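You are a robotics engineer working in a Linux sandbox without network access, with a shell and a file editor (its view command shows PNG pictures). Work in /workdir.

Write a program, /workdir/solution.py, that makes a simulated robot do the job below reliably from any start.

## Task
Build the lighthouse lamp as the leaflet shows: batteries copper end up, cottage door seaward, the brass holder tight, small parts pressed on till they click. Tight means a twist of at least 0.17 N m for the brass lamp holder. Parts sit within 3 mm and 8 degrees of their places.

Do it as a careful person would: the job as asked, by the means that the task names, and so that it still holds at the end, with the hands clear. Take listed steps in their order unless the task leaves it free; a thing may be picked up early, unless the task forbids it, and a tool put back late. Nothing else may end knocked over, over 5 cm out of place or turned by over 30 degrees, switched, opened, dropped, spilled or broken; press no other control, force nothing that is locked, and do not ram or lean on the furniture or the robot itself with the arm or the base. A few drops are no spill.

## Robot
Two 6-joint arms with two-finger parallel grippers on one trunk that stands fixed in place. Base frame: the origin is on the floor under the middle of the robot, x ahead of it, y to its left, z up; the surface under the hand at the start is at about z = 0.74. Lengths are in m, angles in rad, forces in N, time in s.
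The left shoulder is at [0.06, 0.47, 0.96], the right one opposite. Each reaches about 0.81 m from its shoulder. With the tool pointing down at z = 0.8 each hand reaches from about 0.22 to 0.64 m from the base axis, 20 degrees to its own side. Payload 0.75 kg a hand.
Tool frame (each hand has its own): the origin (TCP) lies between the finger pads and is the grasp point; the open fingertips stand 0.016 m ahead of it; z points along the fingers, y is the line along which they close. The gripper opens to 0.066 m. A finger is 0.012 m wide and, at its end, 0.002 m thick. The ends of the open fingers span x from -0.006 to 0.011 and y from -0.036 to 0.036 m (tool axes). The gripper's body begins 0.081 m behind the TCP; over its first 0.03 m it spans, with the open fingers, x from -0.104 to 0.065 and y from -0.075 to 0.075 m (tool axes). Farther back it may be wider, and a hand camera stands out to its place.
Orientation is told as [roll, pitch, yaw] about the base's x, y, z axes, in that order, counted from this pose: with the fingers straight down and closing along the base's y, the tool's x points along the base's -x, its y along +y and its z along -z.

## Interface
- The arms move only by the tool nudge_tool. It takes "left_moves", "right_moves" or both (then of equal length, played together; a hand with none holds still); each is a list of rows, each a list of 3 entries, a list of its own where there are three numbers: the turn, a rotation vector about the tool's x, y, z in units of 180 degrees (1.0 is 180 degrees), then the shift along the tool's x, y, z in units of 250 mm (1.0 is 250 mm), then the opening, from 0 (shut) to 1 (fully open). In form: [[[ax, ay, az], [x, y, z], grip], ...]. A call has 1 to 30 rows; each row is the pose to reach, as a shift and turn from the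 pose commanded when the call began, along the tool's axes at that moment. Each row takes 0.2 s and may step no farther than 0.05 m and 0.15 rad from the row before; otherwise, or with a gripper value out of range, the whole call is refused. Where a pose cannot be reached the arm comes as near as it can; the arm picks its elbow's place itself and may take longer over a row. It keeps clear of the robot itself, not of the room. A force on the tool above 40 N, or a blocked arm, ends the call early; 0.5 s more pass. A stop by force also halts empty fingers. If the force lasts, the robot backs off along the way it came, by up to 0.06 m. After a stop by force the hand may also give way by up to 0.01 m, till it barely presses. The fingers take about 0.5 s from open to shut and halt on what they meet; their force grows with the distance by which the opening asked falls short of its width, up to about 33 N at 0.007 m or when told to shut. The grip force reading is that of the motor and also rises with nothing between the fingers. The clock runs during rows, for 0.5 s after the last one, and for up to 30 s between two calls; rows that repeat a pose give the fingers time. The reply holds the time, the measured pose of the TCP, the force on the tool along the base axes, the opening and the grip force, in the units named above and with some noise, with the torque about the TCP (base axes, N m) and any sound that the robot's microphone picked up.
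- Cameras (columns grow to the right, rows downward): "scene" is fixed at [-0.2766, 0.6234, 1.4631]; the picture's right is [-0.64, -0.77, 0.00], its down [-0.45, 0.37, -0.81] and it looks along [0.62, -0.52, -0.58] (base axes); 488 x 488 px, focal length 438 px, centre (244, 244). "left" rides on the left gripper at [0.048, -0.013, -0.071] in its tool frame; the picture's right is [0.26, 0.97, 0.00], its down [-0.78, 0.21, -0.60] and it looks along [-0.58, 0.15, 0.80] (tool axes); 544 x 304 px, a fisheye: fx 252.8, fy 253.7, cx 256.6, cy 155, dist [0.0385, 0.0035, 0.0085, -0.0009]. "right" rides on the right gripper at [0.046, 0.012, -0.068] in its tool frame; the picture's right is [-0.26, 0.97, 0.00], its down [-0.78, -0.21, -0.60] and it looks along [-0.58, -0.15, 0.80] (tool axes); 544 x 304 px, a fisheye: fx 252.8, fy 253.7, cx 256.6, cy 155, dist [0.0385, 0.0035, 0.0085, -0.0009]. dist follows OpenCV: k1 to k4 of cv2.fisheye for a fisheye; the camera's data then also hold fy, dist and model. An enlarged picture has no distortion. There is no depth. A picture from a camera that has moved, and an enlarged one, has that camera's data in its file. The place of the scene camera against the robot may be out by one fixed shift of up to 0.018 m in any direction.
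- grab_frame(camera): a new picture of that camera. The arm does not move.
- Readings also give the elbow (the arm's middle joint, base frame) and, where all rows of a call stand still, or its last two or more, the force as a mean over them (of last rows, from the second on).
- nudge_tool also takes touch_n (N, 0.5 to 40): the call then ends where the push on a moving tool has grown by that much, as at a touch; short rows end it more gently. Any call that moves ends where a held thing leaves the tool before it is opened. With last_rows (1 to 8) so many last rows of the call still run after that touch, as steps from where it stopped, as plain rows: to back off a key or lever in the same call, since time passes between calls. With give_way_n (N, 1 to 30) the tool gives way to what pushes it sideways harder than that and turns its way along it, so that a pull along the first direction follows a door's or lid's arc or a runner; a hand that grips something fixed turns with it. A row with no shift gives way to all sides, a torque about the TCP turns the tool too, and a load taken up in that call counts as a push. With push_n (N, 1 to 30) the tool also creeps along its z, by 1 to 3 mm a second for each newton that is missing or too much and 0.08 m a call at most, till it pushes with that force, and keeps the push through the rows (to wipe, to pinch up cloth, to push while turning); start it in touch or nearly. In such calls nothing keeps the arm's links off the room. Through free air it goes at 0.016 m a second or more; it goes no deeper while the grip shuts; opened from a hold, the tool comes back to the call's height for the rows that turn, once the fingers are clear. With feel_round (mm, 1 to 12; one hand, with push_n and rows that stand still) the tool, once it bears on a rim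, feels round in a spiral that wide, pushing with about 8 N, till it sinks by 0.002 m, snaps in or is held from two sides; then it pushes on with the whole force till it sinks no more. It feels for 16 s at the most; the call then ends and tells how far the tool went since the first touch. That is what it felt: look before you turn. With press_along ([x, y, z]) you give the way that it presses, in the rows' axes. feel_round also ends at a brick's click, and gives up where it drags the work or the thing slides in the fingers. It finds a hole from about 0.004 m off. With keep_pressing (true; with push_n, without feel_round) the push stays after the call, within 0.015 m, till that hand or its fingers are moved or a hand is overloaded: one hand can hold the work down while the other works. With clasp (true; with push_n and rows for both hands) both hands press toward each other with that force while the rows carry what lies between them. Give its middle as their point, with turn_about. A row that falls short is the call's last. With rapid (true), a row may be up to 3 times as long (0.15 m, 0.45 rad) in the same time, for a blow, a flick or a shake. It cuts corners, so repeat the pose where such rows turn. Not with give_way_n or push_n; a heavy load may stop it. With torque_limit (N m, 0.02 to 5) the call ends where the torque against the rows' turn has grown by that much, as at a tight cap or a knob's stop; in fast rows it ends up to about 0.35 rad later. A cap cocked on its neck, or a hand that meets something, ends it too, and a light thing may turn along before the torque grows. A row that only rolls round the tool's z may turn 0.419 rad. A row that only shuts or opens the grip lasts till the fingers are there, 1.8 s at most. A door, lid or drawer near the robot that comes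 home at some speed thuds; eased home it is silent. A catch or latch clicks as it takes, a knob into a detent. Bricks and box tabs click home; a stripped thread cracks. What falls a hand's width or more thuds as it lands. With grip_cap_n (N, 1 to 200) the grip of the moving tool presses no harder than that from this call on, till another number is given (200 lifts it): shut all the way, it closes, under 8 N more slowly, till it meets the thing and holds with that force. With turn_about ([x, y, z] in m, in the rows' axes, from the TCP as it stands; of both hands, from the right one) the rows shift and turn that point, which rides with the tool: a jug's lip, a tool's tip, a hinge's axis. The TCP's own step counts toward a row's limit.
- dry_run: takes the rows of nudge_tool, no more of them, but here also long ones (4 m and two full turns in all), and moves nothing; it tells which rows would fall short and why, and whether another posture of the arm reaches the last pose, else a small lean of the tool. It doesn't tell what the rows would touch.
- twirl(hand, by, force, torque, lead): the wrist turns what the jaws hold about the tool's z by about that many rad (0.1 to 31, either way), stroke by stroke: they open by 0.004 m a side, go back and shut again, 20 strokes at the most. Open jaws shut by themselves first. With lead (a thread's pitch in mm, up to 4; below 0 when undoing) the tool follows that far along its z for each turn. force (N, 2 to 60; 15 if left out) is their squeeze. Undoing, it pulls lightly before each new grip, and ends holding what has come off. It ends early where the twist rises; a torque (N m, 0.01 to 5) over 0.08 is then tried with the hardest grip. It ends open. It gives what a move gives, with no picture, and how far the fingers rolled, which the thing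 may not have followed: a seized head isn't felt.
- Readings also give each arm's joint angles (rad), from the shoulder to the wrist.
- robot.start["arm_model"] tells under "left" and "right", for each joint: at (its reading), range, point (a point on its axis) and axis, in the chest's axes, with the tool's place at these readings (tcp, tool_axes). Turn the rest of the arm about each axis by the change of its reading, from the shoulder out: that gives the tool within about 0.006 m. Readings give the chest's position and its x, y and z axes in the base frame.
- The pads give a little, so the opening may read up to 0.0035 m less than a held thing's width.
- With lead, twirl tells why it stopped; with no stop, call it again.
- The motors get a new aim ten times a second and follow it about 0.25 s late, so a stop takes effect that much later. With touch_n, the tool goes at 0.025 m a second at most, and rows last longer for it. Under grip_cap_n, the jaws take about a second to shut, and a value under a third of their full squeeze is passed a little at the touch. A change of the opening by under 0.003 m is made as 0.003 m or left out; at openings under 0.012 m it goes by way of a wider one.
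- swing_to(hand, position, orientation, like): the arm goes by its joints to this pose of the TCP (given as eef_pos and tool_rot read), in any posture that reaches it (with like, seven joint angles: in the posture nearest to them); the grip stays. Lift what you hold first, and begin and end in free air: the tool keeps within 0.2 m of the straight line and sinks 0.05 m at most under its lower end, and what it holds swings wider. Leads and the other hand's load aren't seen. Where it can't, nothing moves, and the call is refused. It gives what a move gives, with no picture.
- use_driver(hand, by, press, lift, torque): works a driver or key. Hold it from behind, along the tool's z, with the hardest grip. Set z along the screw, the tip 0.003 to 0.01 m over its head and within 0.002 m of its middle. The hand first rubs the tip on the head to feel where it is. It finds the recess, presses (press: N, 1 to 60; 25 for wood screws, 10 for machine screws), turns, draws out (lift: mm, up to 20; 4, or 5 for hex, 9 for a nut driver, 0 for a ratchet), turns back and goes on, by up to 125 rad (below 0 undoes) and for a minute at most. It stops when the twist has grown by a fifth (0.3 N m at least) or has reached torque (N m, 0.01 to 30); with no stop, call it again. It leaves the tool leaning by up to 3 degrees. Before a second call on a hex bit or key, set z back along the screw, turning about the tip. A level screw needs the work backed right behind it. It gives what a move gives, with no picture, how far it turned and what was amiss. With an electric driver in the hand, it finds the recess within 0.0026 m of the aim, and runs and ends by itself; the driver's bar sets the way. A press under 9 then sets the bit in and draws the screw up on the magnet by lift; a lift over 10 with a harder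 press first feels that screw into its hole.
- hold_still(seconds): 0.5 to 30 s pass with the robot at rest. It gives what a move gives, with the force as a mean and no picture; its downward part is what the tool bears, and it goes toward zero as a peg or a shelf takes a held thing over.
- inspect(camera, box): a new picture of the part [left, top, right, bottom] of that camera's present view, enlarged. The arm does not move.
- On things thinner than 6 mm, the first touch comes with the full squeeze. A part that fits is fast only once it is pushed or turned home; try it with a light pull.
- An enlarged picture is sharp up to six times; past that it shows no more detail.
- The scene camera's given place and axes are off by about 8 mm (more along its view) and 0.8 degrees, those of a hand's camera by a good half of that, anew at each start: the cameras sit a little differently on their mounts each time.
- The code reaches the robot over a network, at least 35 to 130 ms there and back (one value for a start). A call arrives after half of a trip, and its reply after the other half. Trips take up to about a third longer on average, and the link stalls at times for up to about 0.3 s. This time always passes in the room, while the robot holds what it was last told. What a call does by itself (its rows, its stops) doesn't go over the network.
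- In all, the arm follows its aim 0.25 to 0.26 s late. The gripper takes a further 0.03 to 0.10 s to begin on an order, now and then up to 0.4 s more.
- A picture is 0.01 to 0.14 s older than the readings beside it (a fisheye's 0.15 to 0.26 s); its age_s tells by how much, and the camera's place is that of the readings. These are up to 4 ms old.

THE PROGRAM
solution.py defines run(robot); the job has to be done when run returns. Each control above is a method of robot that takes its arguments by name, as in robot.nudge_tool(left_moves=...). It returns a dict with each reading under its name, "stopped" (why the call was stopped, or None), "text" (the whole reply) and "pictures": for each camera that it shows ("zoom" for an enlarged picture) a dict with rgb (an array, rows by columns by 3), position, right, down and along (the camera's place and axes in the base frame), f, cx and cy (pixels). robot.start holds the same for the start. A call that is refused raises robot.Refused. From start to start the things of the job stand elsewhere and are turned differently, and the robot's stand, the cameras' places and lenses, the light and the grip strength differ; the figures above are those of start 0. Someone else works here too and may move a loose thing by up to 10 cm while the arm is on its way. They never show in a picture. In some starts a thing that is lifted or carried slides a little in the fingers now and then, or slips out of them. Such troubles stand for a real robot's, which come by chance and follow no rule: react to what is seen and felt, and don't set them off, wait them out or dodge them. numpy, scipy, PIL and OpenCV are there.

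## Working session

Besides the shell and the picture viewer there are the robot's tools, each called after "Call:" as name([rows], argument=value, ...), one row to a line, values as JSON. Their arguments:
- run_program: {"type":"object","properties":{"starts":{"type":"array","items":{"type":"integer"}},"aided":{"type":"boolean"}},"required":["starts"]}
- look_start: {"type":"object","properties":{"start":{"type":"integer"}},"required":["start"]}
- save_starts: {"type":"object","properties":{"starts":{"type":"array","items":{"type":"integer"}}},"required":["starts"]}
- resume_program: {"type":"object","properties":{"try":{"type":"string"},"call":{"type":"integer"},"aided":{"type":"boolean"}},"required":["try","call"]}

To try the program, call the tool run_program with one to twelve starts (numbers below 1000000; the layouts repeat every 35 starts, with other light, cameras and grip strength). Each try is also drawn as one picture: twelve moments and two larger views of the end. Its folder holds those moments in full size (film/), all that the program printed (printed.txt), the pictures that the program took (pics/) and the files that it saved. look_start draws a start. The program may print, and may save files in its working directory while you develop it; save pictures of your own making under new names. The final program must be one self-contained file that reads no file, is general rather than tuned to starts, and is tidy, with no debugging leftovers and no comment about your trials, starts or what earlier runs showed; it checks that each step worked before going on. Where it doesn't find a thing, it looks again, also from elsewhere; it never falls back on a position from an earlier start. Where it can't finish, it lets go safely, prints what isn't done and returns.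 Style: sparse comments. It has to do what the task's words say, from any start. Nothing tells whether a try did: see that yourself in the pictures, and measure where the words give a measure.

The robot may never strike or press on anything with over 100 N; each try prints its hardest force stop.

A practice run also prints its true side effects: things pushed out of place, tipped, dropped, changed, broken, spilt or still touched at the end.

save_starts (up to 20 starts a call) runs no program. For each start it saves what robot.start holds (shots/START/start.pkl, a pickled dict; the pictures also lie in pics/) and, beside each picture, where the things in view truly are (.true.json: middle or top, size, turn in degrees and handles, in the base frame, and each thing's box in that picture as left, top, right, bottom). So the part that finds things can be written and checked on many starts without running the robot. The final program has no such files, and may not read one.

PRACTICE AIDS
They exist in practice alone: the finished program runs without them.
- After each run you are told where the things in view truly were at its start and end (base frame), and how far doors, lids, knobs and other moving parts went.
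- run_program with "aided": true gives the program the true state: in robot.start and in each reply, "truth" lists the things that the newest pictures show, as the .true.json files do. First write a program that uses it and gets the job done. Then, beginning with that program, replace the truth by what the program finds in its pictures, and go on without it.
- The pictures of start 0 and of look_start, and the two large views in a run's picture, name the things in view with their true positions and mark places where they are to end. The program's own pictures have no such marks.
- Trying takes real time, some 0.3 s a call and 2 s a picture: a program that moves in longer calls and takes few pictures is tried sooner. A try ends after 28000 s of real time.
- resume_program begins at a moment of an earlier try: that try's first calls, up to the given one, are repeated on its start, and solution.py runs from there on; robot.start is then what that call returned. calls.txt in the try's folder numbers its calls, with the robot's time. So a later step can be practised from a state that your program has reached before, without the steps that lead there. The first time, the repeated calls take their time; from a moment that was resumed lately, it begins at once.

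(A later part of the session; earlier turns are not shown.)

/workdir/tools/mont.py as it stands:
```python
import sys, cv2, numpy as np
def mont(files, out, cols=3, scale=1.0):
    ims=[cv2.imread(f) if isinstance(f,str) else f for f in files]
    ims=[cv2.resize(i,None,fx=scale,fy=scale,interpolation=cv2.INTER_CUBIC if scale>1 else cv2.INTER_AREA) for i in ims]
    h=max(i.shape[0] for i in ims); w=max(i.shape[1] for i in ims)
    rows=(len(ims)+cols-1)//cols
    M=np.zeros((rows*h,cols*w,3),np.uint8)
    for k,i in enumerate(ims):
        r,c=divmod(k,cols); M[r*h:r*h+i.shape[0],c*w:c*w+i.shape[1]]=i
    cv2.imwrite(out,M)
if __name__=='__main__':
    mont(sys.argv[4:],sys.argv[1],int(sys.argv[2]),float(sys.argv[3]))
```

```bash
cd /workdir; cat src/c_parts.py src/d_view.py
```

```text
# ---------------------------------------------------------------- the kit

def finger_mesh(width):
    mesh = Mesh()
    for side in (1, -1):
        rings = []
        for x0, x1, y0, y1, z in ((-24, 25, 6, 29, -47), (-15.8, 16.8, 4, 20.35, -25), (-1.05, 8.9, -0.07, 1.58, 16.1)):
            a, b = sorted(side * (width / MM / 2 + y) for y in (y0, y1))
            rings.append(np.array([[x1, a, z], [x1, b, z], [x0, b, z], [x0, a, z]]) * MM)
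        mesh.loft([np.tile(rings[0].mean(0), (4, 1)), *rings, np.tile(rings[-1].mean(0), (4, 1))], "black")
    return mesh.done()


def circle(x, y, r, z):
    t = np.linspace(0, 2 * math.pi, 25)
    return np.c_[x + r * np.cos(t), y + r * np.sin(t), np.full(25, z)]


ROD, CELLS, BUOY_PEG, BOAT_PEG = (18, 56), (24.15, -46), (-46, 12), (-43, -50)


def base_mesh():
    mesh = Mesh().block([0, 0, 2.5, 65.4, 102.5, 2.5, 67.4, 104.5, 4.5, 67.4, 104.5, 18.9, 67.3, 104.4, 19.4,
                         66.5, 103.6, 21.1, 64.4, 101.5, 22, 0, 0, 22], ["sand"] * 4 + ["land"] * 3)
    mesh.lathe([0, 21.9, 34.6, 21.9, 34.6, 27, 24.1, 27, 24.1, 31.8, 0, 31.8], "stone", ROD)
    mesh.lathe([0, 31.7, 2.8, 31.7, 2.8, 159.4, 1.8, 160.4, 0, 160.4], "brass", ROD, 16)
    mesh.block([0, 0, 21.9, 20.45, 34.4, 21.9, 20.45, 34.4, 38, 0, 0, 38], "black", CELLS)
    for k in (-22, 0, 22):
        mesh.line(circle(CELLS[0], CELLS[1] + k, 7.57, 38))
    for peg in (BUOY_PEG, BOAT_PEG):
        mesh.lathe([0, 21.9, 2.65, 21.9, 2.65, 28.8, 0, 28.8], "brass", peg, 12)
    y = np.linspace(-101, 101, 61)
    mesh.line(np.c_[-21.5 - 2.05 * np.sin(y * math.pi / 35), y, np.full(61, 22)])
    mesh.line(np.c_[-28.55 - 1.64 * np.cos(y * math.pi / 26.25 - 0.32), y, np.full(61, 22)])
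    return mesh.done(0.9)


def ring_mesh(r, paint):
    return Mesh().lathe([8, 6, r - 4.2, 6, r - 4.2, 0, r, 0, r - 2, 22, r - 6.5, 22, r - 6.5, 26, r - 8.5, 28, 8, 28, 8, 6], paint).done()


def cottage_mesh():
    return Mesh().block([34.7, 20.7, 0, 39, 25, 0, 39, 25, 58.6, 34.7, 20.7, 58.6, 34.7, 20.7, 0], ["white"] * 3 + ["any"]).done()


def roof_mesh():
    mesh = Mesh().block([0, 0, 0, 34, 20, 0, 34, 20, 7.3, 43, 27.9, 7.3, 43, 27.9, 15.3, 43, 8, 29.4, 0, 0, 29.4], "slate")
    return mesh.lathe([0, 29.3, 2.85, 29.3, 2.85, 37, 0, 37], "brass", n=12).done(0.5)


def dome_mesh():
    mesh = Mesh().lathe([0, 0, 17, 0, 17, 7, 25, 7, 25, 16, 17.6, 24.5, 8, 29.3, 0, 30.3], "red")
    return mesh.lathe([0, 30, 2.9, 30, 2.9, 38, 0, 38], "brass", n=12).done()


def boat_mesh():
    def plan(a, c, b, z):
        return np.array([[a, 0, z], [c, b, z], [-c, b, z], [-a, 0, z], [-c, -b, z], [c, -b, z]]) * MM
    mesh = Mesh().loft([plan(0, 0, 0, 0), plan(23, 9, 7.3, 0), plan(33, 13, 10.5, 15), plan(0, 0, 0, 15)], "blue")
    return mesh.block([0, 0, 14.9, 11.5, 7, 14.9, 11.5, 7, 21, 0, 0, 21], "white", (-2, 0)).done()


def rack_mesh():
    mesh = Mesh().block([0, 0, 0, 89, 24.5, 0, 89, 24.5, 14.5, 0, 0, 14.5], "any")
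    for x, r in ((-65, 7.5), (-21.5, 7.5), (22, 7.5), (65, 4.7)):
        mesh.lathe([r, 14.5, r, 14.6, 0, 14.6], "hole", (x, 0), 16)
    return mesh.done()


def lathe(profile, paints):
    return Mesh().lathe(profile, paints, n=24).done()


class Kind:
    """A sort of part: its shape, the paint it is spotted by, and the tilts at which it rests on the table."""

    def __init__(self, name, mesh, paint, tilts=(0,), turns=0, count=1):
        self.name, self.mesh, self.paint, self.turns, self.count = name, mesh, paint, turns, count
        self.tilts, self.size = np.radians(tilts), mesh.V.max(0)

    def resting(self, xy, tilt, yaw):
        R = rot_z(yaw) @ rot_y(tilt)
        return pose([*(xy[:2] - (R @ self.mesh.middle)[:2]), TABLE - (self.mesh.V @ R[2]).min()], R)

    def yaws(self, tilt):
        """The turns about the vertical that look different."""
        return np.arange(0, 2 * math.pi / (1 if tilt else self.turns), math.pi / 12) if tilt or self.turns else [0.0]


BASE = base_mesh()
KINDS = {kind.name: kind for kind in [
    Kind("battery", lathe([0, 0, 6.9, 0, 6.9, 33, 6.9, 48.3, 2.4, 48.3, 2.4, 50, 0, 50], ["navy"] * 2 + ["copper"] * 2 + ["any"] * 2),
         "navy", (0, 90), count=3),
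    Kind("buoy", lathe([0, 9, 3.4, 9, 3.4, 1.25, 4.65, 0, 10, 0, 10, 11, 4, 26, 3, 30, 0, 30], "yellow"), "brass", (0, 90, 110)),
    Kind("boat", boat_mesh(), "navy", turns=1),
    Kind("cottage", cottage_mesh(), "white", turns=2),
    Kind("roof", roof_mesh(), "slate", turns=2),
    Kind("chimney", lathe([0, 9, 3.3, 9, 3.3, 1.2, 4.5, 0, 7, 0, 7, 18.4, 0, 18.4], "copper"), "copper", (0, 90)),
    *(Kind(f"ring {2 * r + 1}", ring_mesh(r, paint), paint) for r, paint in zip(range(29, 20, -2), itertools.cycle(("white", "red")))),
    Kind("gallery", lathe([4, 0, 21, 0, 28, 7, 28, 18.8, 23.6, 18.8, 21.7, 16.9, 21.7, 11.5, 4, 11.5, 4, 0], "black"), "black"),
    Kind("holder", lathe([0, 0, 8.4, 0, 8.4, 9, 11.7, 9, 11.7, 22, 4.2, 22, 4.2, 14, 0, 14], "brass"), "brass"),
    Kind("bulb", lathe([0, 0, 4, 0, 4, 7, 8, 7, 8, 17, 8, 23, 4.8, 29, 0, 30], ["white"] * 4 + ["cream"] * 3), "white", (90,)),
    Kind("glass", lathe([17.8, 0, 21, 0, 21, 4, 21, 50, 21, 54, 17.8, 54, 17.8, 50, 17.8, 4, 17.8, 0],
                        ["black", "black", "glass", "black", "black", "black", "glass", "black"]), "black"),
    Kind("dome", dome_mesh(), "red"),
    Kind("finial", lathe([0, 9, 3.3, 9, 3.3, 1.2, 4.5, 0, 6.8, 0, 6.8, 11.5, 3.5, 17.2, 0, 20], "brass"), "brass", (0, 90)),
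    Kind("rack", rack_mesh(), "hole", turns=1)]}


class Thing:
    def __init__(self, kind, T, quality=0.0):
        self.kind, self.mesh, self.T, self.quality = kind, kind.mesh, T, quality

    @property
    def middle(self):
        return apply(self.T, self.mesh.middle)


# ---------------------------------------------------------------- pictures

# Against the table's colour: redness, blueness and log brightness, then their spreads.
PAINTS = {
    "white": (-0.10, 0.28, 0.30, 0.035, 0.07, 0.28), "cream": (-0.07, -0.06, 0.35, 0.035, 0.12, 0.15),
    "slate": (-0.19, 0.50, -0.13, 0.035, 0.07, 0.17), "black": (-0.12, 0.45, -1.00, 0.08, 0.22, 0.22),
    "glass": (-0.04, -0.10, -0.45, 0.04, 0.14, 0.30), "hole": (0.00, 0.00, -0.90, 0.06, 0.16, 0.20),
    "red": (0.85, 0.14, -0.50, 0.16, 0.16, 0.22), "copper": (0.31, -0.32, -0.40, 0.09, 0.17, 0.22),
    "brass": (0.00, -0.55, -0.40, 0.07, 0.22, 0.27), "yellow": (0.02, -0.75, -0.15, 0.05, 0.20, 0.20),
    "navy": (-0.22, 1.00, -0.55, 0.11, 0.18, 0.17), "blue": (-0.42, 1.00, -0.30, 0.09, 0.16, 0.20),
    "land": (-0.30, -0.10, -0.12, 0.035, 0.07, 0.17), "sea": (-0.38, 0.66, 0.12, 0.035, 0.06, 0.15)}


def likeness(colours, mean, spread):
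    return -3 * np.log1p(np.sum(np.square((colours - mean) / spread), -1) / 4) - np.log(spread).sum(-1)


class View:
    """An undistorted picture with the camera's pose T, and the things that may hide others."""

    def __init__(self, picture, T=None):
        self.rgb, self.f = picture["rgb"], picture["f"]
        self.c = np.array([picture["cx"], picture["cy"]]) - 0.5
        self.T, self.blockers = camera_pose(picture) if T is None else T, []
        smooth = cv2.GaussianBlur(self.rgb.astype(np.float32), (0, 0), 0.8)
        self.tones = smooth @ np.float32([[0.33, 1.0, 0.5], [0.34, -1.0, 0.5], [0.33, 0.0, -1.0]])

    def weigh_colours(self, wood):
        """For each paint, how much likelier it is than the table at each pixel; nothing where the fingers are."""
        c = cv2.GaussianBlur(self.rgb.astype(np.float32), (0, 0), 0.8) / np.float32(wood)
        level = c.mean(2) + 0.25
        w = np.log(level / 1.25)
        colours = np.dstack([(c[..., 0] - c[..., 1]) / level + 0.085 * w, (c[..., 2] - c[..., 1]) / level - 0.27 * w, w])
        shade = np.clip(-w, 0, 0.7)[..., None]
        table = likeness(colours, np.float32([0.008, -0.01, 0]), np.float32([0.02, 0.05, 0.22]) + shade * np.float32([0.03, 0.12, 0]))
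        self.free = 1 - cv2.dilate(self.mask(self.blockers), np.ones((5, 5)))
        self.evidence = {name: np.clip(likeness(colours, np.float32(v[:3]), np.float32(v[3:])) - table, -4, 14) for name, v in PAINTS.items()}
        best = np.max(list(self.evidence.values()), 0)
        self.evidence = {name: np.clip(np.minimum(e, e - best + 5) / 3, -1, 1) * self.free for name, e in self.evidence.items()}
        self.evidence["any"], self.bare = np.zeros_like(w), (best < 3) & (self.free > 0)

    def mask(self, things):
        image = np.zeros(self.rgb.shape[:2], np.uint8)
        for mesh, T in things:
            corners = np.clip(self.pixel(apply(T, mesh.V)), -9000, 9000).round().astype(np.int32)
            for face in corners[mesh.F[mesh.facing(apply(inv(T), self.T[:3, 3]))]]:
                cv2.fillConvexPoly(image, face, 1)
        return image

    def render(self, mesh, T, across=20):
        """A grid of pixels on the mesh, their paints, and the area that each stands for."""
        u = self.pixel(apply(T, mesh.V))
        low, size = u.min(0), np.ptp(u, axis=0)
        step = max(1.0, math.sqrt(size.prod()) / across)
        grid = low + step * (np.mgrid[:size[0] / step, :size[1] / step].reshape(2, -1).T + 0.5)
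        depth, face = mesh.cast(apply(inv(T), self.T[:3, 3]), self.ray(grid) @ T[:3, :3])
        return grid[depth < 9], mesh.paint[face[depth < 9]], step * step

    def support(self, u, paint):
        """The evidence for these paints at these pixels, which may be stacked along a first axis."""
        u, out = np.reshape(u, (-1, len(paint), 2)).astype(np.float32), 0
        for name in np.unique(paint):
            out += cv2.remap(self.evidence[name], u[:, paint == name], None, cv2.INTER_NEAREST).sum(1)
        return out

    def pixel(self, P):
        v = apply(inv(self.T), P)
        return self.c + self.f * v[..., :2] / np.maximum(v[..., 2:], 1e-3)

    def ray(self, u):
        d = (np.asarray(u, float) - self.c) / self.f
        return np.concatenate([d, np.ones(d.shape[:-1] + (1,))], -1) @ self.T[:3, :3].T

    def on_level(self, u, z):
        d = self.ray(u)
        return self.T[:3, 3] + d * (z - self.T[2, 3]) / np.minimum(d[..., 2:], -1e-3)

    def inside(self, u, margin=3):
        return np.all((u > margin) & (u < np.array(self.rgb.shape[1::-1]) - 1 - margin), axis=-1)

    def hidden(self, P, things, slack=0.0008):
        eye, out = self.T[:3, 3], np.zeros(len(P), bool)
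        for mesh, T in things:
            rays = (P - eye) @ T[:3, :3]
            out |= mesh.cast(apply(inv(T), eye), rays)[0] < 1 - slack / np.linalg.norm(rays, axis=1)
        return out

    def outline(self, mesh, T, count=400):
        """Points, directions and weights along the mesh's visible edges, in its own frame."""
        A, B, weight = mesh.edges(apply(inv(T), self.T[:3, 3]))
        length = np.minimum(np.linalg.norm(self.pixel(apply(T, A)) - self.pixel(apply(T, B)), axis=1), 1500)
        ends = np.cumsum(length)
        at = np.arange(1, ends[-1], max(2.5, ends[-1] / (2.5 * count)))
        k = np.searchsorted(ends, at)
        P = B[k] + (A[k] - B[k]) * ((ends[k] - at) / length[k])[:, None]
        keep = np.flatnonzero(self.inside(self.pixel(apply(T, P))))
        keep = keep[~self.hidden(apply(T, P[keep]), [(mesh, T)] + self.blockers)]
        return P[keep], (B - A)[k[keep]], weight[k[keep]]

    def sample(self, image, u):
        u = u.astype(np.float32)
        return cv2.remap(image, u[..., 0], u[..., 1], cv2.INTER_LINEAR, borderMode=cv2.BORDER_REPLICATE)

    def find_edges(self, u, n, reach):
        """Offsets and strengths of the four clearest edges along each normal."""
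        s = np.arange(-int(reach) - 3, int(reach) + 4)
        along = n[:, ::-1] * (1, -1)
        line = sum(self.sample(self.tones, (u + k * along)[:, None] + s[None, :, None] * n[:, None]) for k in (-1.5, 0, 1.5))
        g = np.linalg.norm(line[:, 2:] - line[:, :-2], axis=2) / 3
        a, b, c = g[:, :-2], g[:, 1:-1], g[:, 2:]
        height = np.where((b > a) & (b >= c), b, 0) / (line[:, 2:-2, 0] / 3 + 25)
        offset = s[2:-2] + 0.5 * (a - c) / np.minimum(a - 2 * b + c, -1e-6)
        best = np.argsort(-height, axis=1)[:, :4]
        return np.take_along_axis(offset, best, 1), np.take_along_axis(height, best, 1)

    def edge_rows(self, mesh, T, reach, count=400):
        """Linear equations for a step of T from the edges found near the outline."""
        P, D, weight = self.outline(mesh, T, count)
        if len(P) < 8:
            return np.zeros((0, 6)), np.zeros((0, 4)), np.zeros((0, 4)), np.zeros(0)
        W = apply(T, P)
        u = self.pixel(W)
        t = self.pixel(apply(T, P + D * 1e-3)) - u
        n = t[:, ::-1] * (1, -1) / np.maximum(np.linalg.norm(t, axis=1), 1e-12)[:, None]
        offset, height = self.find_edges(u, n, reach)
        v = apply(inv(self.T), W)
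        g = (np.c_[n, -np.sum(n * v[:, :2], axis=1) / v[:, 2]] * (self.f / v[:, 2:])) @ self.T[:3, :3].T
        return np.c_[g, np.cross(W - T[:3, 3], g)], offset, height, weight


def camera_pose(picture):
    u, _, v = np.linalg.svd(np.array([picture["right"], picture["down"], picture["along"]], float).T)
    return pose(picture["position"], u @ v)


class Fit:
    """A pose fitted to a picture's edges; score is the share of the outline that lies on an edge."""

    def __init__(self, view, mesh, T, spread, reaches=(12, 6, 3), start=None, axes=None, count=400):
        B = np.kron(np.eye(2), np.eye(3) if axes is None else axes)
        prior = B @ np.diag(1 / np.square(spread)) @ B.T
        self.T, self.score, self.count, self.info = T if start is None else start, 0.0, 0, np.zeros((6, 6))
        for reach in reaches:
            J, offset, height, weight = view.edge_rows(mesh, self.T, reach, count)
            if not len(J):
                self.score = 0.0
                return
            trust = np.clip(height / 0.04 - 0.4, 0, 1) * np.sqrt(height / np.maximum(height.max(1), 1e-6)[:, None])
            step, off = np.zeros(6), gap(self.T, T)
            for sigma in np.maximum(reach * np.array([0.6, 0.45, 0.33, 0.25, 0.2, 0.2]), 0.7):
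                like = trust * np.exp(-0.5 * ((offset - (J @ step)[:, None]) / sigma) ** 2)
                total = like.sum(1)
                aim = (like * offset).sum(1) / np.maximum(total, 1e-9)
                w = weight * total / (total + 0.15) / (sigma ** 2 * max(1.0, len(J) / 150))
                self.info = (J.T * w) @ J
                step = np.linalg.solve(self.info + prior, (J.T * w) @ aim - prior @ off)
            self.T = moved(self.T, step)
            hit = ((np.abs(offset - (J @ step)[:, None]) < 1.5) & (trust > 0.3)).any(1)
            self.score, self.count = float(hit @ weight / weight.sum()), int(hit.sum())
```

```bash
cd /workdir; cat src/e_arm.py src/f_see.py
```

```text
# ---------------------------------------------------------------- arms

OPEN = 0.066
LOW = np.array([-2.4, -1.72, 0.42, -2.1, 0.2, -2.9])
HIGH = np.array([2.4, 1.15, 2.95, 2.1, 2.1, 2.9])
SAG = np.array([0, 2.75, 2.35, 5, 5, 0]) * 1e-3
PLAY = np.array([2.2, 3.6, 2.9, 2.2, 2.8, 2.5]) * 1e-3
STIFFNESS = np.array([43.0, 265, 227, 10, 37, 10])


def read_pose(reply, hand):
    return pose(reply[hand + "_eef_pos"], Rotation.from_euler("xyz", reply[hand + "_tool_rot"]).as_matrix() @ DOWN_TOOL)


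class Arm:
    """One arm. Poses are true ones: the motors' readings with the joints' offsets put right."""

    def __init__(self, robot, hand):
        self.robot, self.hand, self.side = robot, hand, 1 if hand == "left" else -1
        self.shoulder = np.array([0.06, 0.47 * self.side, 0.96])
        self.offsets, self.bias, self.way = np.zeros(6), np.zeros(6), np.zeros(6)
        self.reply, self.opening, self.sounds = robot.start, OPEN, []
        self.command, self.synced = read_pose(robot.start, hand), False
        self.told_mount = inv(self.command) @ camera_pose(robot.start["pictures"][hand])
        self.lens, self.mount = robot.start["pictures"][hand], self.told_mount

    def links(self, q):
        upper = rot_z(q[..., 0]) @ rot_y(q[..., 1])
        fore = upper @ rot_y(q[..., 2])
        R = fore @ rot_z(q[..., 3]) @ rot_y(q[..., 4]) @ rot_z(q[..., 5])
        elbow = self.shoulder + upper @ (0.06, 0, 0.3)
        wrist = elbow + 0.3 * fore[..., 2]
        return elbow, wrist, pose(wrist + 0.1997 * R[..., 2], R)

    def forward(self, q):
        return self.links(q)[2]

    def inverse(self, T):
        """Joint angles for tool poses; a pose out of reach gives a stretched elbow."""
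        w = T[..., :3, 3] - 0.1997 * T[..., :3, 2] - self.shoulder
        a, b, kink = math.hypot(0.06, 0.3), 0.3, math.atan2(0.06, 0.3)
        d = np.linalg.norm(w, axis=-1)
        q0 = np.arctan2(w[..., 1], w[..., 0])
        q1 = np.arccos(w[..., 2] / d) - np.arccos(np.clip((a * a + d * d - b * b) / (2 * a * d), -1, 1)) - kink
        q2 = math.pi - np.arccos(np.clip((a * a + b * b - d * d) / (2 * a * b), -1, 1)) + kink
        M = rot_y(-q1 - q2) @ rot_z(-q0) @ T[..., :3, :3]
        return np.stack([q0, q1, q2, np.arctan2(M[..., 1, 2], M[..., 0, 2]), np.arccos(np.clip(M[..., 2, 2], -1, 1)),
                         np.arctan2(M[..., 2, 1], -M[..., 2, 0])], -1)

    def room(self, q):
        """How far the joints are from their nearest limit."""
        return np.minimum(q - self.offsets - LOW, HIGH - q + self.offsets).min(-1)

    def jacobian(self, q):
        return np.array([gap(self.forward(q + 1e-5 * e), self.forward(q)) for e in np.eye(6)]).T / 1e-5

    @property
    def joints(self):
        return self.inverse(read_pose(self.reply, self.hand)) + self.offsets

    @property
    def tool(self):
        return self.forward(self.joints)

    @property
    def width(self):
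        return self.reply[self.hand + "_gripper_width"]

    @property
    def force(self):
        return np.array(self.reply.get(self.hand + "_mean force", self.reply[self.hand + "_force"]))

    def lead(self, q, way):
        """How far the command has to be ahead of joints that move this way, for weight and friction."""
        elbow, wrist, T = self.links(q)
        forearm = unit(wrist - elbow)
        across = np.array([-math.sin(q[0]), math.cos(q[0]), 0])
        hand = np.cross(0.71 * T[:3, 2], -UP)
        lower = hand + np.cross(12.4 * (wrist - elbow), -UP)
        whole = lower + np.cross(21.2 * (elbow - self.shoulder), -UP)
        weight = np.array([0, whole @ across, lower @ across, hand @ forearm, hand @ unit(np.cross(forearm, T[:3, 2])), 0])
        return way * (PLAY + 0.48 * SAG * np.abs(weight)) - SAG * weight

    def call(self, name, **options):
        self.reply = getattr(self.robot, name)(**options)
        self.sounds += [word for word in ("click", "thud", "crack") if word in self.reply["text"]]
        return self.reply

    def send(self, commands, **options):
        """Plays commanded poses, with rows put in where they are too far apart."""
        rows = []
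        for A, B in zip([self.command, *commands], commands):
            step = gap(B, A)
            rows += list(between(A, B, max(1, math.ceil(norm(step[:3]) / 0.048), math.ceil(norm(step[3:]) / 0.145))))
        for k in range(0, len(rows), 30):
            steps = [inv(self.command) @ T for T in rows[k:k + 30]]
            moves = [[(rotvec(T[:3, :3]) / math.pi).tolist(), (T[:3, 3] / 0.25).tolist(), self.opening / OPEN] for T in steps]
            self.call("nudge_tool", **{self.hand + "_moves": moves}, **options)
            self.command = self.command @ steps[-1]
            if self.reply["stopped"]:
                self.lose_command()
                return False
        return True

    def lose_command(self):
        self.synced = False
        self.command = self.forward(self.joints - self.offsets + self.lead(self.joints, 0))

    def sync(self):
        """Makes the commanded pose known again; for free air only."""
        if not self.synced:
            self.command = self.forward(self.joints - self.offsets + self.lead(self.joints, 0))
            turn = Rotation.from_matrix(self.command[:3, :3] @ DOWN_TOOL).as_euler("xyz")
            self.call("swing_to", hand=self.hand, position=self.command[:3, 3].tolist(), orientation=turn.tolist(),
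                      like=list(self.reply[self.hand + "_joint angles"]))
            self.synced, self.bias = not self.reply["stopped"], np.zeros(6)

    def follow(self, path, learn=True):
        """Runs through joint angles, one row each, with the command leading by what the joints will trail."""
        start = last = self.joints
        commands, far = [], np.abs(path[-1] - start).max() > 0.3
        for q in path:
            self.way = np.where(np.abs(q - last) > 4e-4, np.sign(q - last), self.way)
            commands.append(self.forward(q - self.offsets + self.lead(q, self.way) + self.bias * (not far)))
            last = q
        if not self.send(commands):
            raise Trouble(f"the {self.hand} arm was stopped: {self.reply['stopped']}")
        if learn:
            self.bias = self.bias * (not far) + 0.6 * np.clip(last - self.joints, -0.012, 0.012) * (self.way != 0)

    def line(self, T, step=0.02, learn=True):
        """Moves straight to T, by so much a row."""
        change = gap(T, self.tool)
        count = max(1, math.ceil(norm(change[:3]) / step), math.ceil(norm(change[3:]) / 0.13))
        path = self.inverse(between(self.tool, T, count))
        if self.room(path).min() < -0.14 or np.abs(np.diff(path, axis=0, prepend=[self.joints])).max() > 0.7:
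            raise Trouble(f"the {self.hand} arm cannot reach")
        self.follow(path, learn)

    def settle(self, T, within=0.0006, tries=4):
        for _ in range(tries):
            if norm(self.tool[:3, 3] - T[:3, 3]) < within:
                break
            self.line(T)

    def swing(self, goal):
        """The joint angles on the way to the goal's, about a row apart."""
        ends = self.forward(np.linspace(self.joints, goal, 9))
        steps = np.array([gap(B, A) for A, B in zip(ends, ends[1:])])
        count = 8 * max(np.linalg.norm(steps[:, :3], axis=1).max() / 0.042, np.linalg.norm(steps[:, 3:], axis=1).max() / 0.13)
        return np.linspace(self.joints, goal, math.ceil(count) + 1)[1:]

    def fingers(self, opening, **options):
        self.opening = min(max(opening, 0.0), OPEN)
        self.send([self.command] * 2, **options)

    def look(self, target=None, radius=1.0):
        """An enlarged picture round a point, or a wide one, with the camera's true pose."""
        centre, half = np.array([256.0, 140.0]), 140.0
        if target is not None:
            v = apply(inv(self.tool @ self.mount), target)
            off = angle(v, UP)
            centre = np.array([self.lens["cx"], self.lens["cy"]]) + self.lens["f"] * off * (1 + 0.04 * off * off) * unit(v[:2])
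            half = np.clip(self.lens["f"] * radius / norm(v), 42, 140)
        centre = np.clip(centre, 10, (534, 294))
        box = np.clip([*(centre - half), *(centre + half)], 0, (544, 304, 544, 304))
        picture = self.robot.inspect(camera=self.hand, box=box.tolist())["pictures"]["zoom"]
        view = View(picture)
        view.arm, view.width, view.read = self, self.width, self.inverse(view.T @ inv(self.told_mount))
        return self.aim(view)

    def aim(self, view):
        view.tool = self.forward(view.read + self.offsets)
        view.T, view.blockers = view.tool @ self.mount, [(finger_mesh(view.width), view.tool)]
        return view


# ---------------------------------------------------------------- finding things

def on_table(P):
    return (P[..., 0] > 0.15) & (P[..., 0] < 0.86) & (np.abs(P[..., 1]) < 0.78)


def judge(view, thing):
    """The share of the thing that is in view, and how well the colours there agree."""
    u, paint, _ = view.render(thing.mesh, thing.T)
    if not len(u):
        return 0.0, 0.0
    seen = cv2.remap(view.free, u[None].astype(np.float32), None, cv2.INTER_NEAREST)[0] > 0
    return seen.mean(), view.support(u, paint)[0] / max((seen & (paint != "any")).sum(), 1)


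def guesses(view, kind, centre, area):
    """The resting poses of a kind that best cover a patch of its paint, with the evidence for each."""
    found, spot = [], view.on_level(centre, TABLE + kind.mesh.middle[2])
    for tilt in kind.tilts:
        for yaw in kind.yaws(tilt):
            T = kind.resting(spot, tilt, yaw)
            u, paint, each = view.render(kind.mesh, T, 60 if kind.name == "rack" else 16)
            u, paint = u[paint != "any"], paint[paint != "any"]
            if not 0.3 < len(u) * each / area < 12:
                break
            reach = 0.3 * np.ptp(u, axis=0).max() + 2
            shifts = centre - u.mean(0) + np.mgrid[-1:1:13j, -1:1:13j].reshape(2, -1).T * reach
            if kind.name == "rack":
                shifts = centre - u
            score = view.support(u + shifts[:, None], paint) * each
            middle = apply(T, kind.mesh.middle)
            found.append((score.max(), kind.resting(view.on_level(view.pixel(middle) + shifts[score.argmax()], middle[2]), tilt, yaw)))
    return sorted(found, key=lambda item: -item[0])


def spot_things(view, kinds, within=None):
    """Everything in a picture that looks like one of these kinds."""
    found = []
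    for paint in {kind.paint for kind in kinds}:
        evidence = np.maximum(view.evidence[paint], view.evidence[{"navy": "blue", "brass": "yellow"}.get(paint, paint)])
        patches = cv2.morphologyEx((evidence > 0.6).astype(np.uint8), cv2.MORPH_CLOSE, np.ones((3, 3)))
        _, _, stats, centres = cv2.connectedComponentsWithStats(patches)
        for area, centre in zip(stats[1:, 4], centres[1:]):
            spot = view.on_level(centre, TABLE + 0.015)
            true_area = area * (apply(inv(view.T), spot)[2] / view.f / MM) ** 2
            if not on_table(spot) or not 40 < true_area < 9000 or area < 25 or (within and norm(spot - within[0]) > within[1]):
                continue
            tries = [(score, kind, T) for kind in kinds if kind.paint == paint for score, T in guesses(view, kind, centre, area)[:2]]
            most = max([item[0] for item in tries] + [0.4 * area])
            for score, kind, T in tries:
                if score > 0.7 * most:
                    reach = np.clip(0.003 * view.f / norm(spot - view.T[:3, 3]), 5, 14)
                    fit = Fit(view, kind.mesh, T, [0.005, 0.005, 0.0012, 0.01, 0.01, 0.2], (reach, 0.6 * reach, 3), count=150)
                    thing = Thing(kind, fit.T)
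                    share, agreement = judge(view, thing)
                    thing.quality = fit.score * max(agreement, 0) ** 0.5 * min(1, score / most) * (share > 0.75)
                    found += [thing] * (thing.quality > 0.4)
    return found


def choose(sightings, kinds):
    """The things that the sightings, a list for each picture, best agree on."""
    flat = [thing for things in sightings for thing in things]

    def votes(thing):
        return sum(max([other.quality ** 6 for other in things if other.kind is thing.kind and norm(other.middle - thing.middle) < 0.016]
                       + [0]) for things in sightings) + 0.5 * thing.quality ** 6

    chosen = []
    for thing in sorted(flat, key=votes, reverse=True):
        if thing.kind in kinds and sum(other.kind is thing.kind for other in chosen) < thing.kind.count and all(
                norm((other.middle - thing.middle)[:2]) > 0.8 * (other.kind.size[1] + thing.kind.size[1]) + 0.004 for other in chosen):
            chosen.append(thing)
    return chosen
```

```bash
cd /workdir; cat tools/dev.py tools/live.py solution.py exp/cal1.py exp/det1.py
```

```text
"""loads the sources as one namespace, plus drawing helpers"""
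import glob, pickle, sys
for _f in sorted(glob.glob('/workdir/src/*.py')): exec(compile(open(_f).read(),_f,'exec'))
from mont import mont
np.set_printoptions(suppress=True,precision=4,linewidth=160)
def draw(view,things,scale=2,col=(0,255,255),crop=None):
    im=cv2.resize(view.rgb[...,::-1],None,fx=scale,fy=scale,interpolation=cv2.INTER_CUBIC)
    U=[]
    for mesh,T in things:
        P,_,w=view.outline(mesh,T,1500); u=(view.pixel(apply(T,P))+.5)*scale-.5; U.append(u)
        for a,k in zip(u,w): cv2.circle(im,tuple(int(v*16) for v in a),10,col if k==1 else (255,0,255),-1,cv2.LINE_AA,4)
    if crop is not None:
        U=np.vstack(U); a=np.maximum(U.min(0)-crop,0).astype(int); b=(U.max(0)+crop).astype(int); im=im[a[1]:b[1],a[0]:b[0]]
    return im
def load(run):
    d=glob.glob(f'/workdir/runs/{run:03d}_*')[0]
    L=pickle.load(open(d+'/log.pkl','rb')); out=[]; last=None
    for name,k,r,cmd in L:
        if 'time' in r: last=r
        if name=='inspect': out.append((k['camera'],r['pictures']['zoom'],last,cmd,r.get('truth')))
    return out
def rect(view,T,x0,x1,y0,y1,z,res=0.0003):
    xs=np.arange(x1,x0,-res); ys=np.arange(y1,y0,-res)
    P=np.stack(np.broadcast_arrays(xs[:,None],ys[None,:],z),-1); u=view.pixel(apply(T,P)).astype(np.float32)
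    return cv2.remap(view.rgb,u[...,0],u[...,1],cv2.INTER_CUBIC)
def shape_fit(build,p,free,views,Ts,spread=(.03,)*3+(.1,)*3,reaches=(6,4,3,3),T0=None,verbose=True,groups=None,psig=5.0):
    """joint fit of shape parameters (mm) and one pose for each view (or group); build(p) gives a mesh that is not done()"""
    from scipy.spatial import cKDTree
    p=dict(p); Ts=list(Ts); T0=list(Ts) if T0 is None else T0; p0=dict(p)
    raw=lambda m: np.vstack([m.V,m.lines[:,0],m.lines[:,1]])
    groups=list(range(len(views))) if groups is None else groups
    for reach in reaches:
        m=build(p); V=raw(m); dV=np.stack([(raw(build({**p,k:p[k]+.01}))-V)/.01 for k in free],-1); tree=cKDTree(V); m.done(getattr(m,'crease',0.6))
        data=[]
        for v,T in zip(views,Ts):
            A,B,wt=m.edges(apply(inv(T),v.T[:3,3]))
            L=np.minimum(np.linalg.norm(v.pixel(apply(T,A))-v.pixel(apply(T,B)),axis=1),1500); ends=np.cumsum(L)
            at=np.arange(1,ends[-1],2.5); k=np.searchsorted(ends,at); fr=((ends[k]-at)/L[k])[:,None]
            P=B[k]+(A[k]-B[k])*fr; keep=np.flatnonzero(v.inside(v.pixel(apply(T,P))))
            keep=keep[~v.hidden(apply(T,P[keep]),[(m,T)]+v.blockers)]; k,fr,P=k[keep],fr[keep],P[keep]
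            if len(P)<8: data.append(None); continue
            dP=dV[tree.query(B[k])[1]]*(1-fr[...,None])+dV[tree.query(A[k])[1]]*fr[...,None]
            W=apply(T,P); u=v.pixel(W); t=v.pixel(apply(T,P+(B-A)[k]*1e-3))-u; n=t[:,::-1]*(1,-1)/np.linalg.norm(t,axis=1)[:,None]
            off,hei=v.find_edges(u,n,reach); c=apply(inv(v.T),W)
            g=(np.c_[n,-np.sum(n*c[:,:2],axis=1)/c[:,2]]*(v.f/c[:,2:]))@v.T[:3,:3].T
            data.append((np.c_[g,np.cross(W-T[:3,3],g)],np.einsum('ni,nik->nk',g@T[:3,:3],dP),off,np.clip(hei/.04-.4,0,1)*np.sqrt(hei/np.maximum(hei.max(1),1e-6)[:,None]),wt[k]))
        G=sorted(set(groups)); nf=len(free); x=np.zeros(nf+6*len(G)); Pr=np.diag(1/np.square(spread))
        for sig in np.maximum(reach*np.array([.6,.45,.33,.25,.2,.2]),.7):
            H=np.zeros((len(x),len(x))); b=np.zeros(len(x)); H[:nf,:nf]+=np.eye(nf)/psig**2; b[:nf]-=np.array([p[k]-p0[k] for k in free])/psig**2; rs=[]
            for gi,gname in enumerate(G):
                i=groups.index(gname); s=slice(nf+6*gi,nf+6*gi+6); H[s,s]+=Pr; b[s]-=Pr@gap(Ts[i],T0[i])
            for d,gname in zip(data,groups):
                if d is None: continue
                gi=G.index(gname); idx=np.r_[np.arange(nf),nf+6*gi+np.arange(6)]; J=np.c_[d[1],d[0]]
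                like=d[3]*np.exp(-.5*((d[2]-(J@x[idx])[:,None])/sig)**2); tot=like.sum(1); aim=(like*d[2]).sum(1)/np.maximum(tot,1e-9)
                w=d[4]*tot/(tot+.15)/sig**2; H[np.ix_(idx,idx)]+=(J.T*w)@J; b[idx]+=(J.T*w)@aim; rs.append(np.sqrt(w@(aim-J@x[idx])**2/max(w.sum(),1e-9)))
            x=np.linalg.solve(H,b)
        for k,dx in zip(free,x): p[k]+=dx
        Ts=[moved(T,x[nf+6*G.index(g):][:6]) for T,g in zip(Ts,groups)]
    if verbose:
        sd=np.sqrt(np.diag(np.linalg.inv(H)))
        print('rms',round(np.mean(rs),3),' '.join(f'{k}={p[k]:.2f}'+(f'(±{s:.1f})' if s>.15 else '') for k,s in zip(free,sd)))
    return p,Ts
def tool_of(r,h):
    import xlib
    return pose(r[h+'_eef_pos'],xlib.rpy2R(r[h+'_tool_rot']))
def line_fit(lines,x0,sd,views,reaches=(25,12,6,4,3)):
    """lines(x) -> for each view (camera pose, points, directions); fits x to the edges"""
    x=np.array(x0,float); sd=np.array(sd,float)
    def px(x):
        out=[]
        for v,(T,P,Dr) in zip(views,lines(x)):
            v.T=T; u=v.pixel(P); out.append((u,v.pixel(P+Dr*1e-4)-u))
        return out
    for reach in reaches:
        U=px(x); N=[t[:,::-1]*(1,-1)/np.linalg.norm(t,axis=1)[:,None] for u,t in U]
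        J=np.stack([np.concatenate([np.sum((a[0]-b[0])*n,1) for a,b,n in zip(px(x+np.eye(len(x))[k]*sd[k]*1e-3),U,N)])/1e-3 for k in range(len(x))],1)
        E=[v.find_edges(u,n,reach) for v,(u,t),n in zip(views,U,N)]
        off=np.vstack([e[0] for e in E]); hei=np.vstack([e[1]*v.inside(u)[:,None] for e,v,(u,t) in zip(E,views,U)])
        tr=np.clip(hei/.1-.4,0,1)*(hei/np.maximum(hei.max(1),1e-6)[:,None]); s=np.zeros(len(x))
        for sig in np.maximum(reach*np.array([.6,.45,.33,.25,.2,.2]),.7):
            like=tr*np.exp(-.5*((off-(J@s)[:,None])/sig)**2); tot=like.sum(1); aim=(like*off).sum(1)/np.maximum(tot,1e-9); w=tot/(tot+.15)/sig**2
            H=(J.T*w)@J+np.eye(len(x)); s=np.linalg.solve(H,(J.T*w)@aim-(x-x0)/sd)
        x=x+s*sd
    px(x); print('rms',np.sqrt(w@(aim-J@s)**2/w.sum()).round(2),'in',(tot>.3).mean().round(2))
    return x,np.sqrt(np.diag(np.linalg.inv(H)))*sd
class Dummy:
    def __init__(s,start): s.start=start
def load_survey(d):
    S=pickle.load(open(d+'/survey.pkl','rb')); n=int(d.split('start')[-1].split('_')[0])
    st=dict(S['start']); st['pictures']=pickle.load(open(f'/workdir/shots/{n%35}/start.pkl','rb'))['pictures']
    arms={h:Arm(Dummy(st),h) for h in ('left','right')}
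    for h,a in arms.items(): a.told_mount=a.mount=S['mount'][h]
    return arms,[unpack(p,arms) for p in S['views']],st
def unpack(p,arms):
    v=View(dict(rgb=cv2.imdecode(p['png'],1),f=p['f'],cx=p['c'][0]+.5,cy=p['c'][1]+.5),p['T'])
    v.arm,v.width,v.read,v.tag=arms[p['hand']],p['width'],p['read'],p.get('tag')
    return v.arm.aim(v)
"""sources as one namespace + call log, for experiments"""
import glob, pickle, sys, time
for _f in sorted(glob.glob('/workdir/src/*.py')): exec(compile(open(_f).read(),_f,'exec'))
np.set_printoptions(suppress=True,precision=4,linewidth=160)
class Rec:
    """passes calls on and keeps the replies without pixels"""
    def __init__(s,robot): s.r=robot; s.start=robot.start; s.Refused=robot.Refused; s.log=[]
    def __getattr__(s,n):
        def f(**k):
            r=getattr(s.r,n)(**k); s.log.append((n,k,{a:b for a,b in r.items() if a!='pictures'})); return r
        return f
def pack(v,**k):
    return dict(png=cv2.imencode('.png',v.rgb)[1],f=v.f,c=v.c,hand=v.arm.hand,width=v.width,read=v.read,T=v.T,**k)
import sys; sys.path.insert(0,'/workdir/tools')
from live import *
def run(robot):
    rb=Rec(robot); arms=[Arm(rb,h) for h in ('left','right')]; V=[]; E=[]
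    def go(a,T):
        q=a.inverse(T); a.follow(a.swing(q)); E.append((a.hand,q,a.joints,a.way.copy()))
    def park(a): go(a,pose([.25,.6*a.side,1.05],DOWN_TOOL))
    for a in arms: a.sync(); park(a)
    for a in arms:
        s=a.side
        for x,y,lean in ((.25,.46,-.05),(.36,.46,0),(.47,.46,.22),(.47,.25,.22),(.36,.25,0),(.25,.25,-.05),(.25,.04,-.05),(.36,.04,.05),(.45,.05,.3)):
            go(a,pose([x,y*s+.02,1.0],rot_y(-lean)@rot_z(-.26*s)@DOWN_TOOL)); v=a.look(); V.append((v,'survey'))
            if (x,y)==(.25,.25): a.fingers(.04); V.append((a.look(apply(a.tool,[0,0,0]),.05),'finger')); a.fingers(OPEN)
        park(a)
    best=(0,None)
    for v,_ in V:
        r,g,b=cv2.GaussianBlur(v.rgb,(0,0),1.5).astype(float).transpose(2,0,1)
        n,lab,st,c=cv2.connectedComponentsWithStats(((g>r*1.08)&(g>b*1.25)&(g>50)).astype(np.uint8))
        for k in range(1,n):
            P=v.on_level(c[k],.76); area=st[k,4]*(norm(P-v.T[:3,3])/v.f)**2
            if P[0]<.65 and area>best[0]: best=(area,P)
    B=best[1]-[.02,0,0]; pass
    for a in arms:
        s=a.side
        for yaw,lean,d in ((.26,.1,.3),(-.9,.0,.28),(-1.9,.1,.3),(1.2,.2,.3)):
            for extra in (0,.1,.2,.3,.4):
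                out=unit((B-a.shoulder)*[1,1,0]); R=rot(np.cross(out,UP)*(lean+extra))@rot_z(yaw*s)@DOWN_TOOL
                sight=R@unit([-.42,.11*s,.9]); T=pose(B-sight*(d+.03)-R@a.mount[:3,3],R)
                if a.room(a.inverse(T))>0: break
            else: continue
            go(a,T); V.append((a.look(B,.17),'base'))
        park(a)
    pickle.dump(dict(views=[pack(v,tag=t) for v,t in V],start={k:v for k,v in robot.start.items() if k!='pictures'},mount={a.hand:a.told_mount for a in arms},moves=E),open('survey.pkl','wb'))
import sys; sys.path.insert(0,'/workdir/tools')
from dev import *
import time
def mount(a,vs):
    clean=np.sort(np.stack([v.rgb for v in vs]),0)[-3]
    dark=cv2.GaussianBlur(clean.mean(2),(0,0),1.5); thr=.5*np.percentile(dark,80)
    pic=dict(f=vs[0].f,cx=vs[0].c[0]+.5,cy=vs[0].c[1]+.5); m=finger_mesh(vs[0].width); Tc=np.eye(4)
    F=Fit(View(dict(pic,rgb=np.repeat(((dark>thr)*150+20)[...,None],3,2).astype(np.uint8)),a.told_mount),m,Tc,[.005]*3+[.012]*3,(60,40,20,10,5))
    G=Fit(View(dict(pic,rgb=clean),a.told_mount),m,Tc,[.005]*3+[.012]*3,(5,3,3),start=F.T)
    a.mount=inv(G.T)@a.told_mount
    a.wood=np.median(np.concatenate([v.rgb[:150].reshape(-1,3)[::7] for v in vs]),0)
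def locate(v):
    l=np.log(cv2.GaussianBlur(v.rgb,(0,0),1).astype(np.float32)+8)-np.log(v.arm.wood+8).astype(np.float32); u,w=l[...,0]-l[...,1],l[...,2]-l[...,1]
    land=(u<-.27)&(u>-.6)&(w<.15); sea=(u<-.5)&(w>.45)
    g=np.arange(-.3,.3,.004); c=v.on_level(v.c*0+(272,200),.762); P=np.stack(np.broadcast_arrays(c[0]+g[:,None],c[1]+g[None,:],.762),-1)
    px=v.pixel(P); ok=v.inside(px); M=v.sample(np.dstack([land,sea]).astype(np.float32),px)*ok[...,None]
    t=np.arange(-.14,.141,.004); G=np.stack(np.broadcast_arrays(t[:,None],t[None,:]),-1); best=(0,)
    for yaw in np.radians(np.arange(-180,180,7.5)):
        L=G@rot_z(yaw)[:2,:2]; ins=(abs(L)<(.067,.104)).all(-1); free=(np.hypot(L[...,0]-.018,L[...,1]-.056)>.035)&~(abs(L-(.024,-.046))<(.02,.034)).all(-1)
        K=np.dstack([ins&free&(L[...,0]>-.022),ins&(L[...,0]<-.028)]).astype(np.float32)*2-1
        R=cv2.matchTemplate(M,K,cv2.TM_CCORR)+M.sum()*0; R=cv2.matchTemplate(M,K+.5,cv2.TM_CCORR); i,j=np.unravel_index(R.argmax(),R.shape)
        if R[i,j]>best[0]: best=(R[i,j],pose([c[0]+g[i+35],c[1]+g[j+35],TABLE],rot_z(yaw)))
    return best
def calibrate(arms,obs,B):
    def res(x):
        Bx=pose([x[0],x[1],TABLE],rot_z(x[2])); out=[]
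        for k,a in enumerate(arms.values()):
            off,dm=x[3+12*k:9+12*k],x[9+12*k:15+12*k]; out+=[off/.05,dm/([.0004]*3+[.003]*3)]
            for v,rel in obs:
                if v.arm is a: out.append(gap(a.forward(v.read+off)@moved(a.mount,dm)@rel,Bx)/([.0007]*3+[.003]*3))
        return np.concatenate(out)
    r=least_squares(res,np.r_[B[:2,3],yaw_of(B),np.zeros(24)],loss='soft_l1',f_scale=2); x=r.x
    for k,a in enumerate(arms.values()): a.offsets=x[3+12*k:9+12*k]; a.mount=moved(a.mount,x[9+12*k:15+12*k])
    return pose([x[0],x[1],TABLE],rot_z(x[2])),np.sqrt(np.mean(r.fun**2))
def prepare(d):
    arms,V,st=load_survey(d)
    for a in arms.values(): mount(a,[v for v in V if v.arm is a and v.tag=='survey'])
    obs=[]
    for v in V:
        v.arm.aim(v)
        if v.tag=='base':
            s,T=locate(v); F=Fit(v,BASE,T,[.02]*3+[.06]*3,(24,16,10,6,3,3)); print(round(F.score,2),end=' ')
            if F.score>.6: obs.append((v,inv(v.T)@F.T)); B=F.T
    B,rms=calibrate(arms,obs,B)
    for v in V: v.arm.aim(v)
    print('| base',B[:2,3].round(3),round(math.degrees(yaw_of(B)),1),'rms',round(rms,2),[(a.offsets*1e3).round().astype(int).tolist() for a in arms.values()])
    return arms,V,B
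if __name__=='__main__':
    for s in range(1,9):
        arms,V,B=prepare(f'/workdir/runs/011_start{s}')
        pickle.dump(({h:(a.offsets,a.mount,a.wood) for h,a in arms.items()},B),open(f'/workdir/runs/011_start{s}/cal.pkl','wb'))
from cal1 import *
import json
NAMES={'night light battery':'battery','lighthouse gallery':'gallery','lantern glass':'glass','lantern dome':'dome','toy cottage':'cottage','cottage roof':'roof','brass lamp holder':'holder','night light bulb':'bulb','brass finial':'finial','toy buoy':'buoy','toy boat':'boat'}
def truth(s):
    out={}
    for f in glob.glob(f'/workdir/shots/{s}/pics/*.true.json'):
        for t in json.load(open(f))['things']:
            n=f"ring {round(t['size'][0]*1e3)}" if t['name']=='tower ring' else NAMES.get(t['name'],t['name'])
            out[tuple(t['centre'])]=(n,np.array(t['centre']))
    return list(out.values())
ims=[]
for s in map(int,sys.argv[1:]):
    arms,V,st=load_survey(f'/workdir/runs/011_start{s}'); cal,B=pickle.load(open(f'/workdir/runs/011_start{s}/cal.pkl','rb'))
    for h,a in arms.items(): a.offsets,a.mount,a.wood=cal[h]
    t=time.time(); S=[]; V=[v for v in V if v.tag=='survey']; K=list(KINDS.values())
    for v in V:
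        v.arm.aim(v); v.blockers.append((BASE,B)); v.weigh_colours(v.arm.wood); S.append(spot_things(v,K)); v.evidence=None
        for th in S[-1]: th.view=v
    C=choose(S,K); TR=truth(s)
    print(s,round(time.time()-t),'s',len(C),'missing',[k.name for k in K if sum(c.kind is k for c in C)<k.count],'wrong',[(n,p) for n,p in TR if n in KINDS and not any(c.kind.name==n and norm(c.middle-p)<.02 for c in C)])
    print('  ',' '.join(f"{c.kind.name.replace(' ','')}:{c.quality:.2f}" for c in C))
    for c in sorted(C,key=lambda c:c.kind.name):
        c.view.blockers=[]; im=draw(c.view,[(c.mesh,c.T)],2,crop=12); ims.append(cv2.resize(im,None,fx=88/max(im.shape),fy=88/max(im.shape),interpolation=cv2.INTER_AREA))
    ims+=[ims[0]*0]*(20-len(C))
mont(ims,'/workdir/v/g.png',20)
```

```bash
cd /workdir; python3 - <<'E'
import re
s=open('src/f_see.py').read()
s=s.replace("                    found += [thing] * (thing.quality > 0.4)\n","                    if thing.quality > 0.4:\n                        found.append(thing)\n")
open('src/f_see.py','w').write(s)
E
cd exp; time python3 det1.py 1 2 3 4 5 6 7 8
```

```text
1 40 s 20 missing [] wrong [('battery', array([ 0.228, -0.027,  0.765]))]
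   chimney:1.00 finial:0.96 buoy:0.99 rack:0.97 holder:0.86 battery:0.88 ring59:0.82 roof:0.91 ring51:0.89 dome:0.95 boat:0.77 bulb:0.89 ring55:0.90 cottage:0.95 ring43:0.89 battery:0.86 ring47:0.86 gallery:0.79 glass:0.67 battery:0.50
2 43 s 20 missing [] wrong []
   chimney:0.97 holder:0.95 battery:0.82 finial:0.92 battery:0.85 roof:0.95 ring59:0.92 buoy:0.96 rack:0.92 gallery:0.90 dome:0.98 ring51:0.84 ring47:0.91 cottage:0.96 ring43:0.89 ring55:0.94 bulb:0.70 battery:0.82 boat:0.77 glass:0.60
3 45 s 20 missing [] wrong [('battery', array([ 0.759, -0.337,  0.765]))]
   chimney:1.00 holder:0.94 cottage:0.97 ring51:0.87 dome:0.95 roof:0.95 battery:0.85 battery:0.82 ring47:0.88 buoy:0.97 bulb:0.89 ring59:0.91 finial:0.90 ring55:0.85 battery:0.78 ring43:0.85 gallery:0.86 rack:0.80 boat:0.74 glass:0.64
4 36 s 20 missing [] wrong [('cottage', array([0.578, 0.022, 0.769]))]
   ring43:0.89 battery:0.91 buoy:0.98 finial:0.92 ring47:0.85 roof:0.98 rack:0.93 chimney:0.95 bulb:0.85 dome:0.94 ring59:0.87 gallery:0.86 battery:0.86 glass:0.72 ring55:0.91 ring51:0.86 holder:0.83 battery:0.81 boat:0.75 cottage:0.44
5 40 s 20 missing [] wrong []
   buoy:0.92 dome:0.99 ring47:0.88 chimney:0.93 ring51:0.91 ring59:0.87 finial:0.96 roof:0.89 battery:0.81 bulb:0.77 holder:0.89 battery:0.81 ring55:0.86 cottage:0.96 battery:0.85 ring43:0.83 gallery:0.87 boat:0.81 glass:0.73 rack:0.71
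6 33 s 20 missing [] wrong [('battery', array([ 0.307, -0.088,  0.765]))]
   holder:0.95 buoy:0.97 ring47:0.95 chimney:0.97 battery:0.88 roof:0.97 ring51:0.86 dome:0.96 finial:0.95 rack:0.92 ring43:0.92 cottage:0.93 ring59:0.81 bulb:0.85 ring55:0.90 battery:0.86 battery:0.82 gallery:0.78 boat:0.73 glass:0.68
7 52 s 20 missing [] wrong []
   holder:0.97 battery:0.89 finial:0.94 buoy:1.00 roof:0.97 rack:0.96 gallery:0.88 bulb:0.87 cottage:0.93 ring51:0.89 dome:0.95 ring59:0.91 ring55:0.92 battery:0.90 chimney:0.94 ring43:0.86 ring47:0.84 boat:0.79 battery:0.85 glass:0.70
8 51 s 20 missing [] wrong []
   dome:0.96 buoy:1.00 gallery:0.88 chimney:1.00 rack:0.96 holder:0.96 ring59:0.89 battery:0.86 battery:0.85 cottage:0.95 finial:0.80 boat:0.76 ring55:0.88 ring43:0.87 roof:0.91 ring51:0.90 battery:0.80 bulb:0.72 ring47:0.79 glass:0.61
real	5m47.140s
user	5m39.406s
sys	0m2.193s
```

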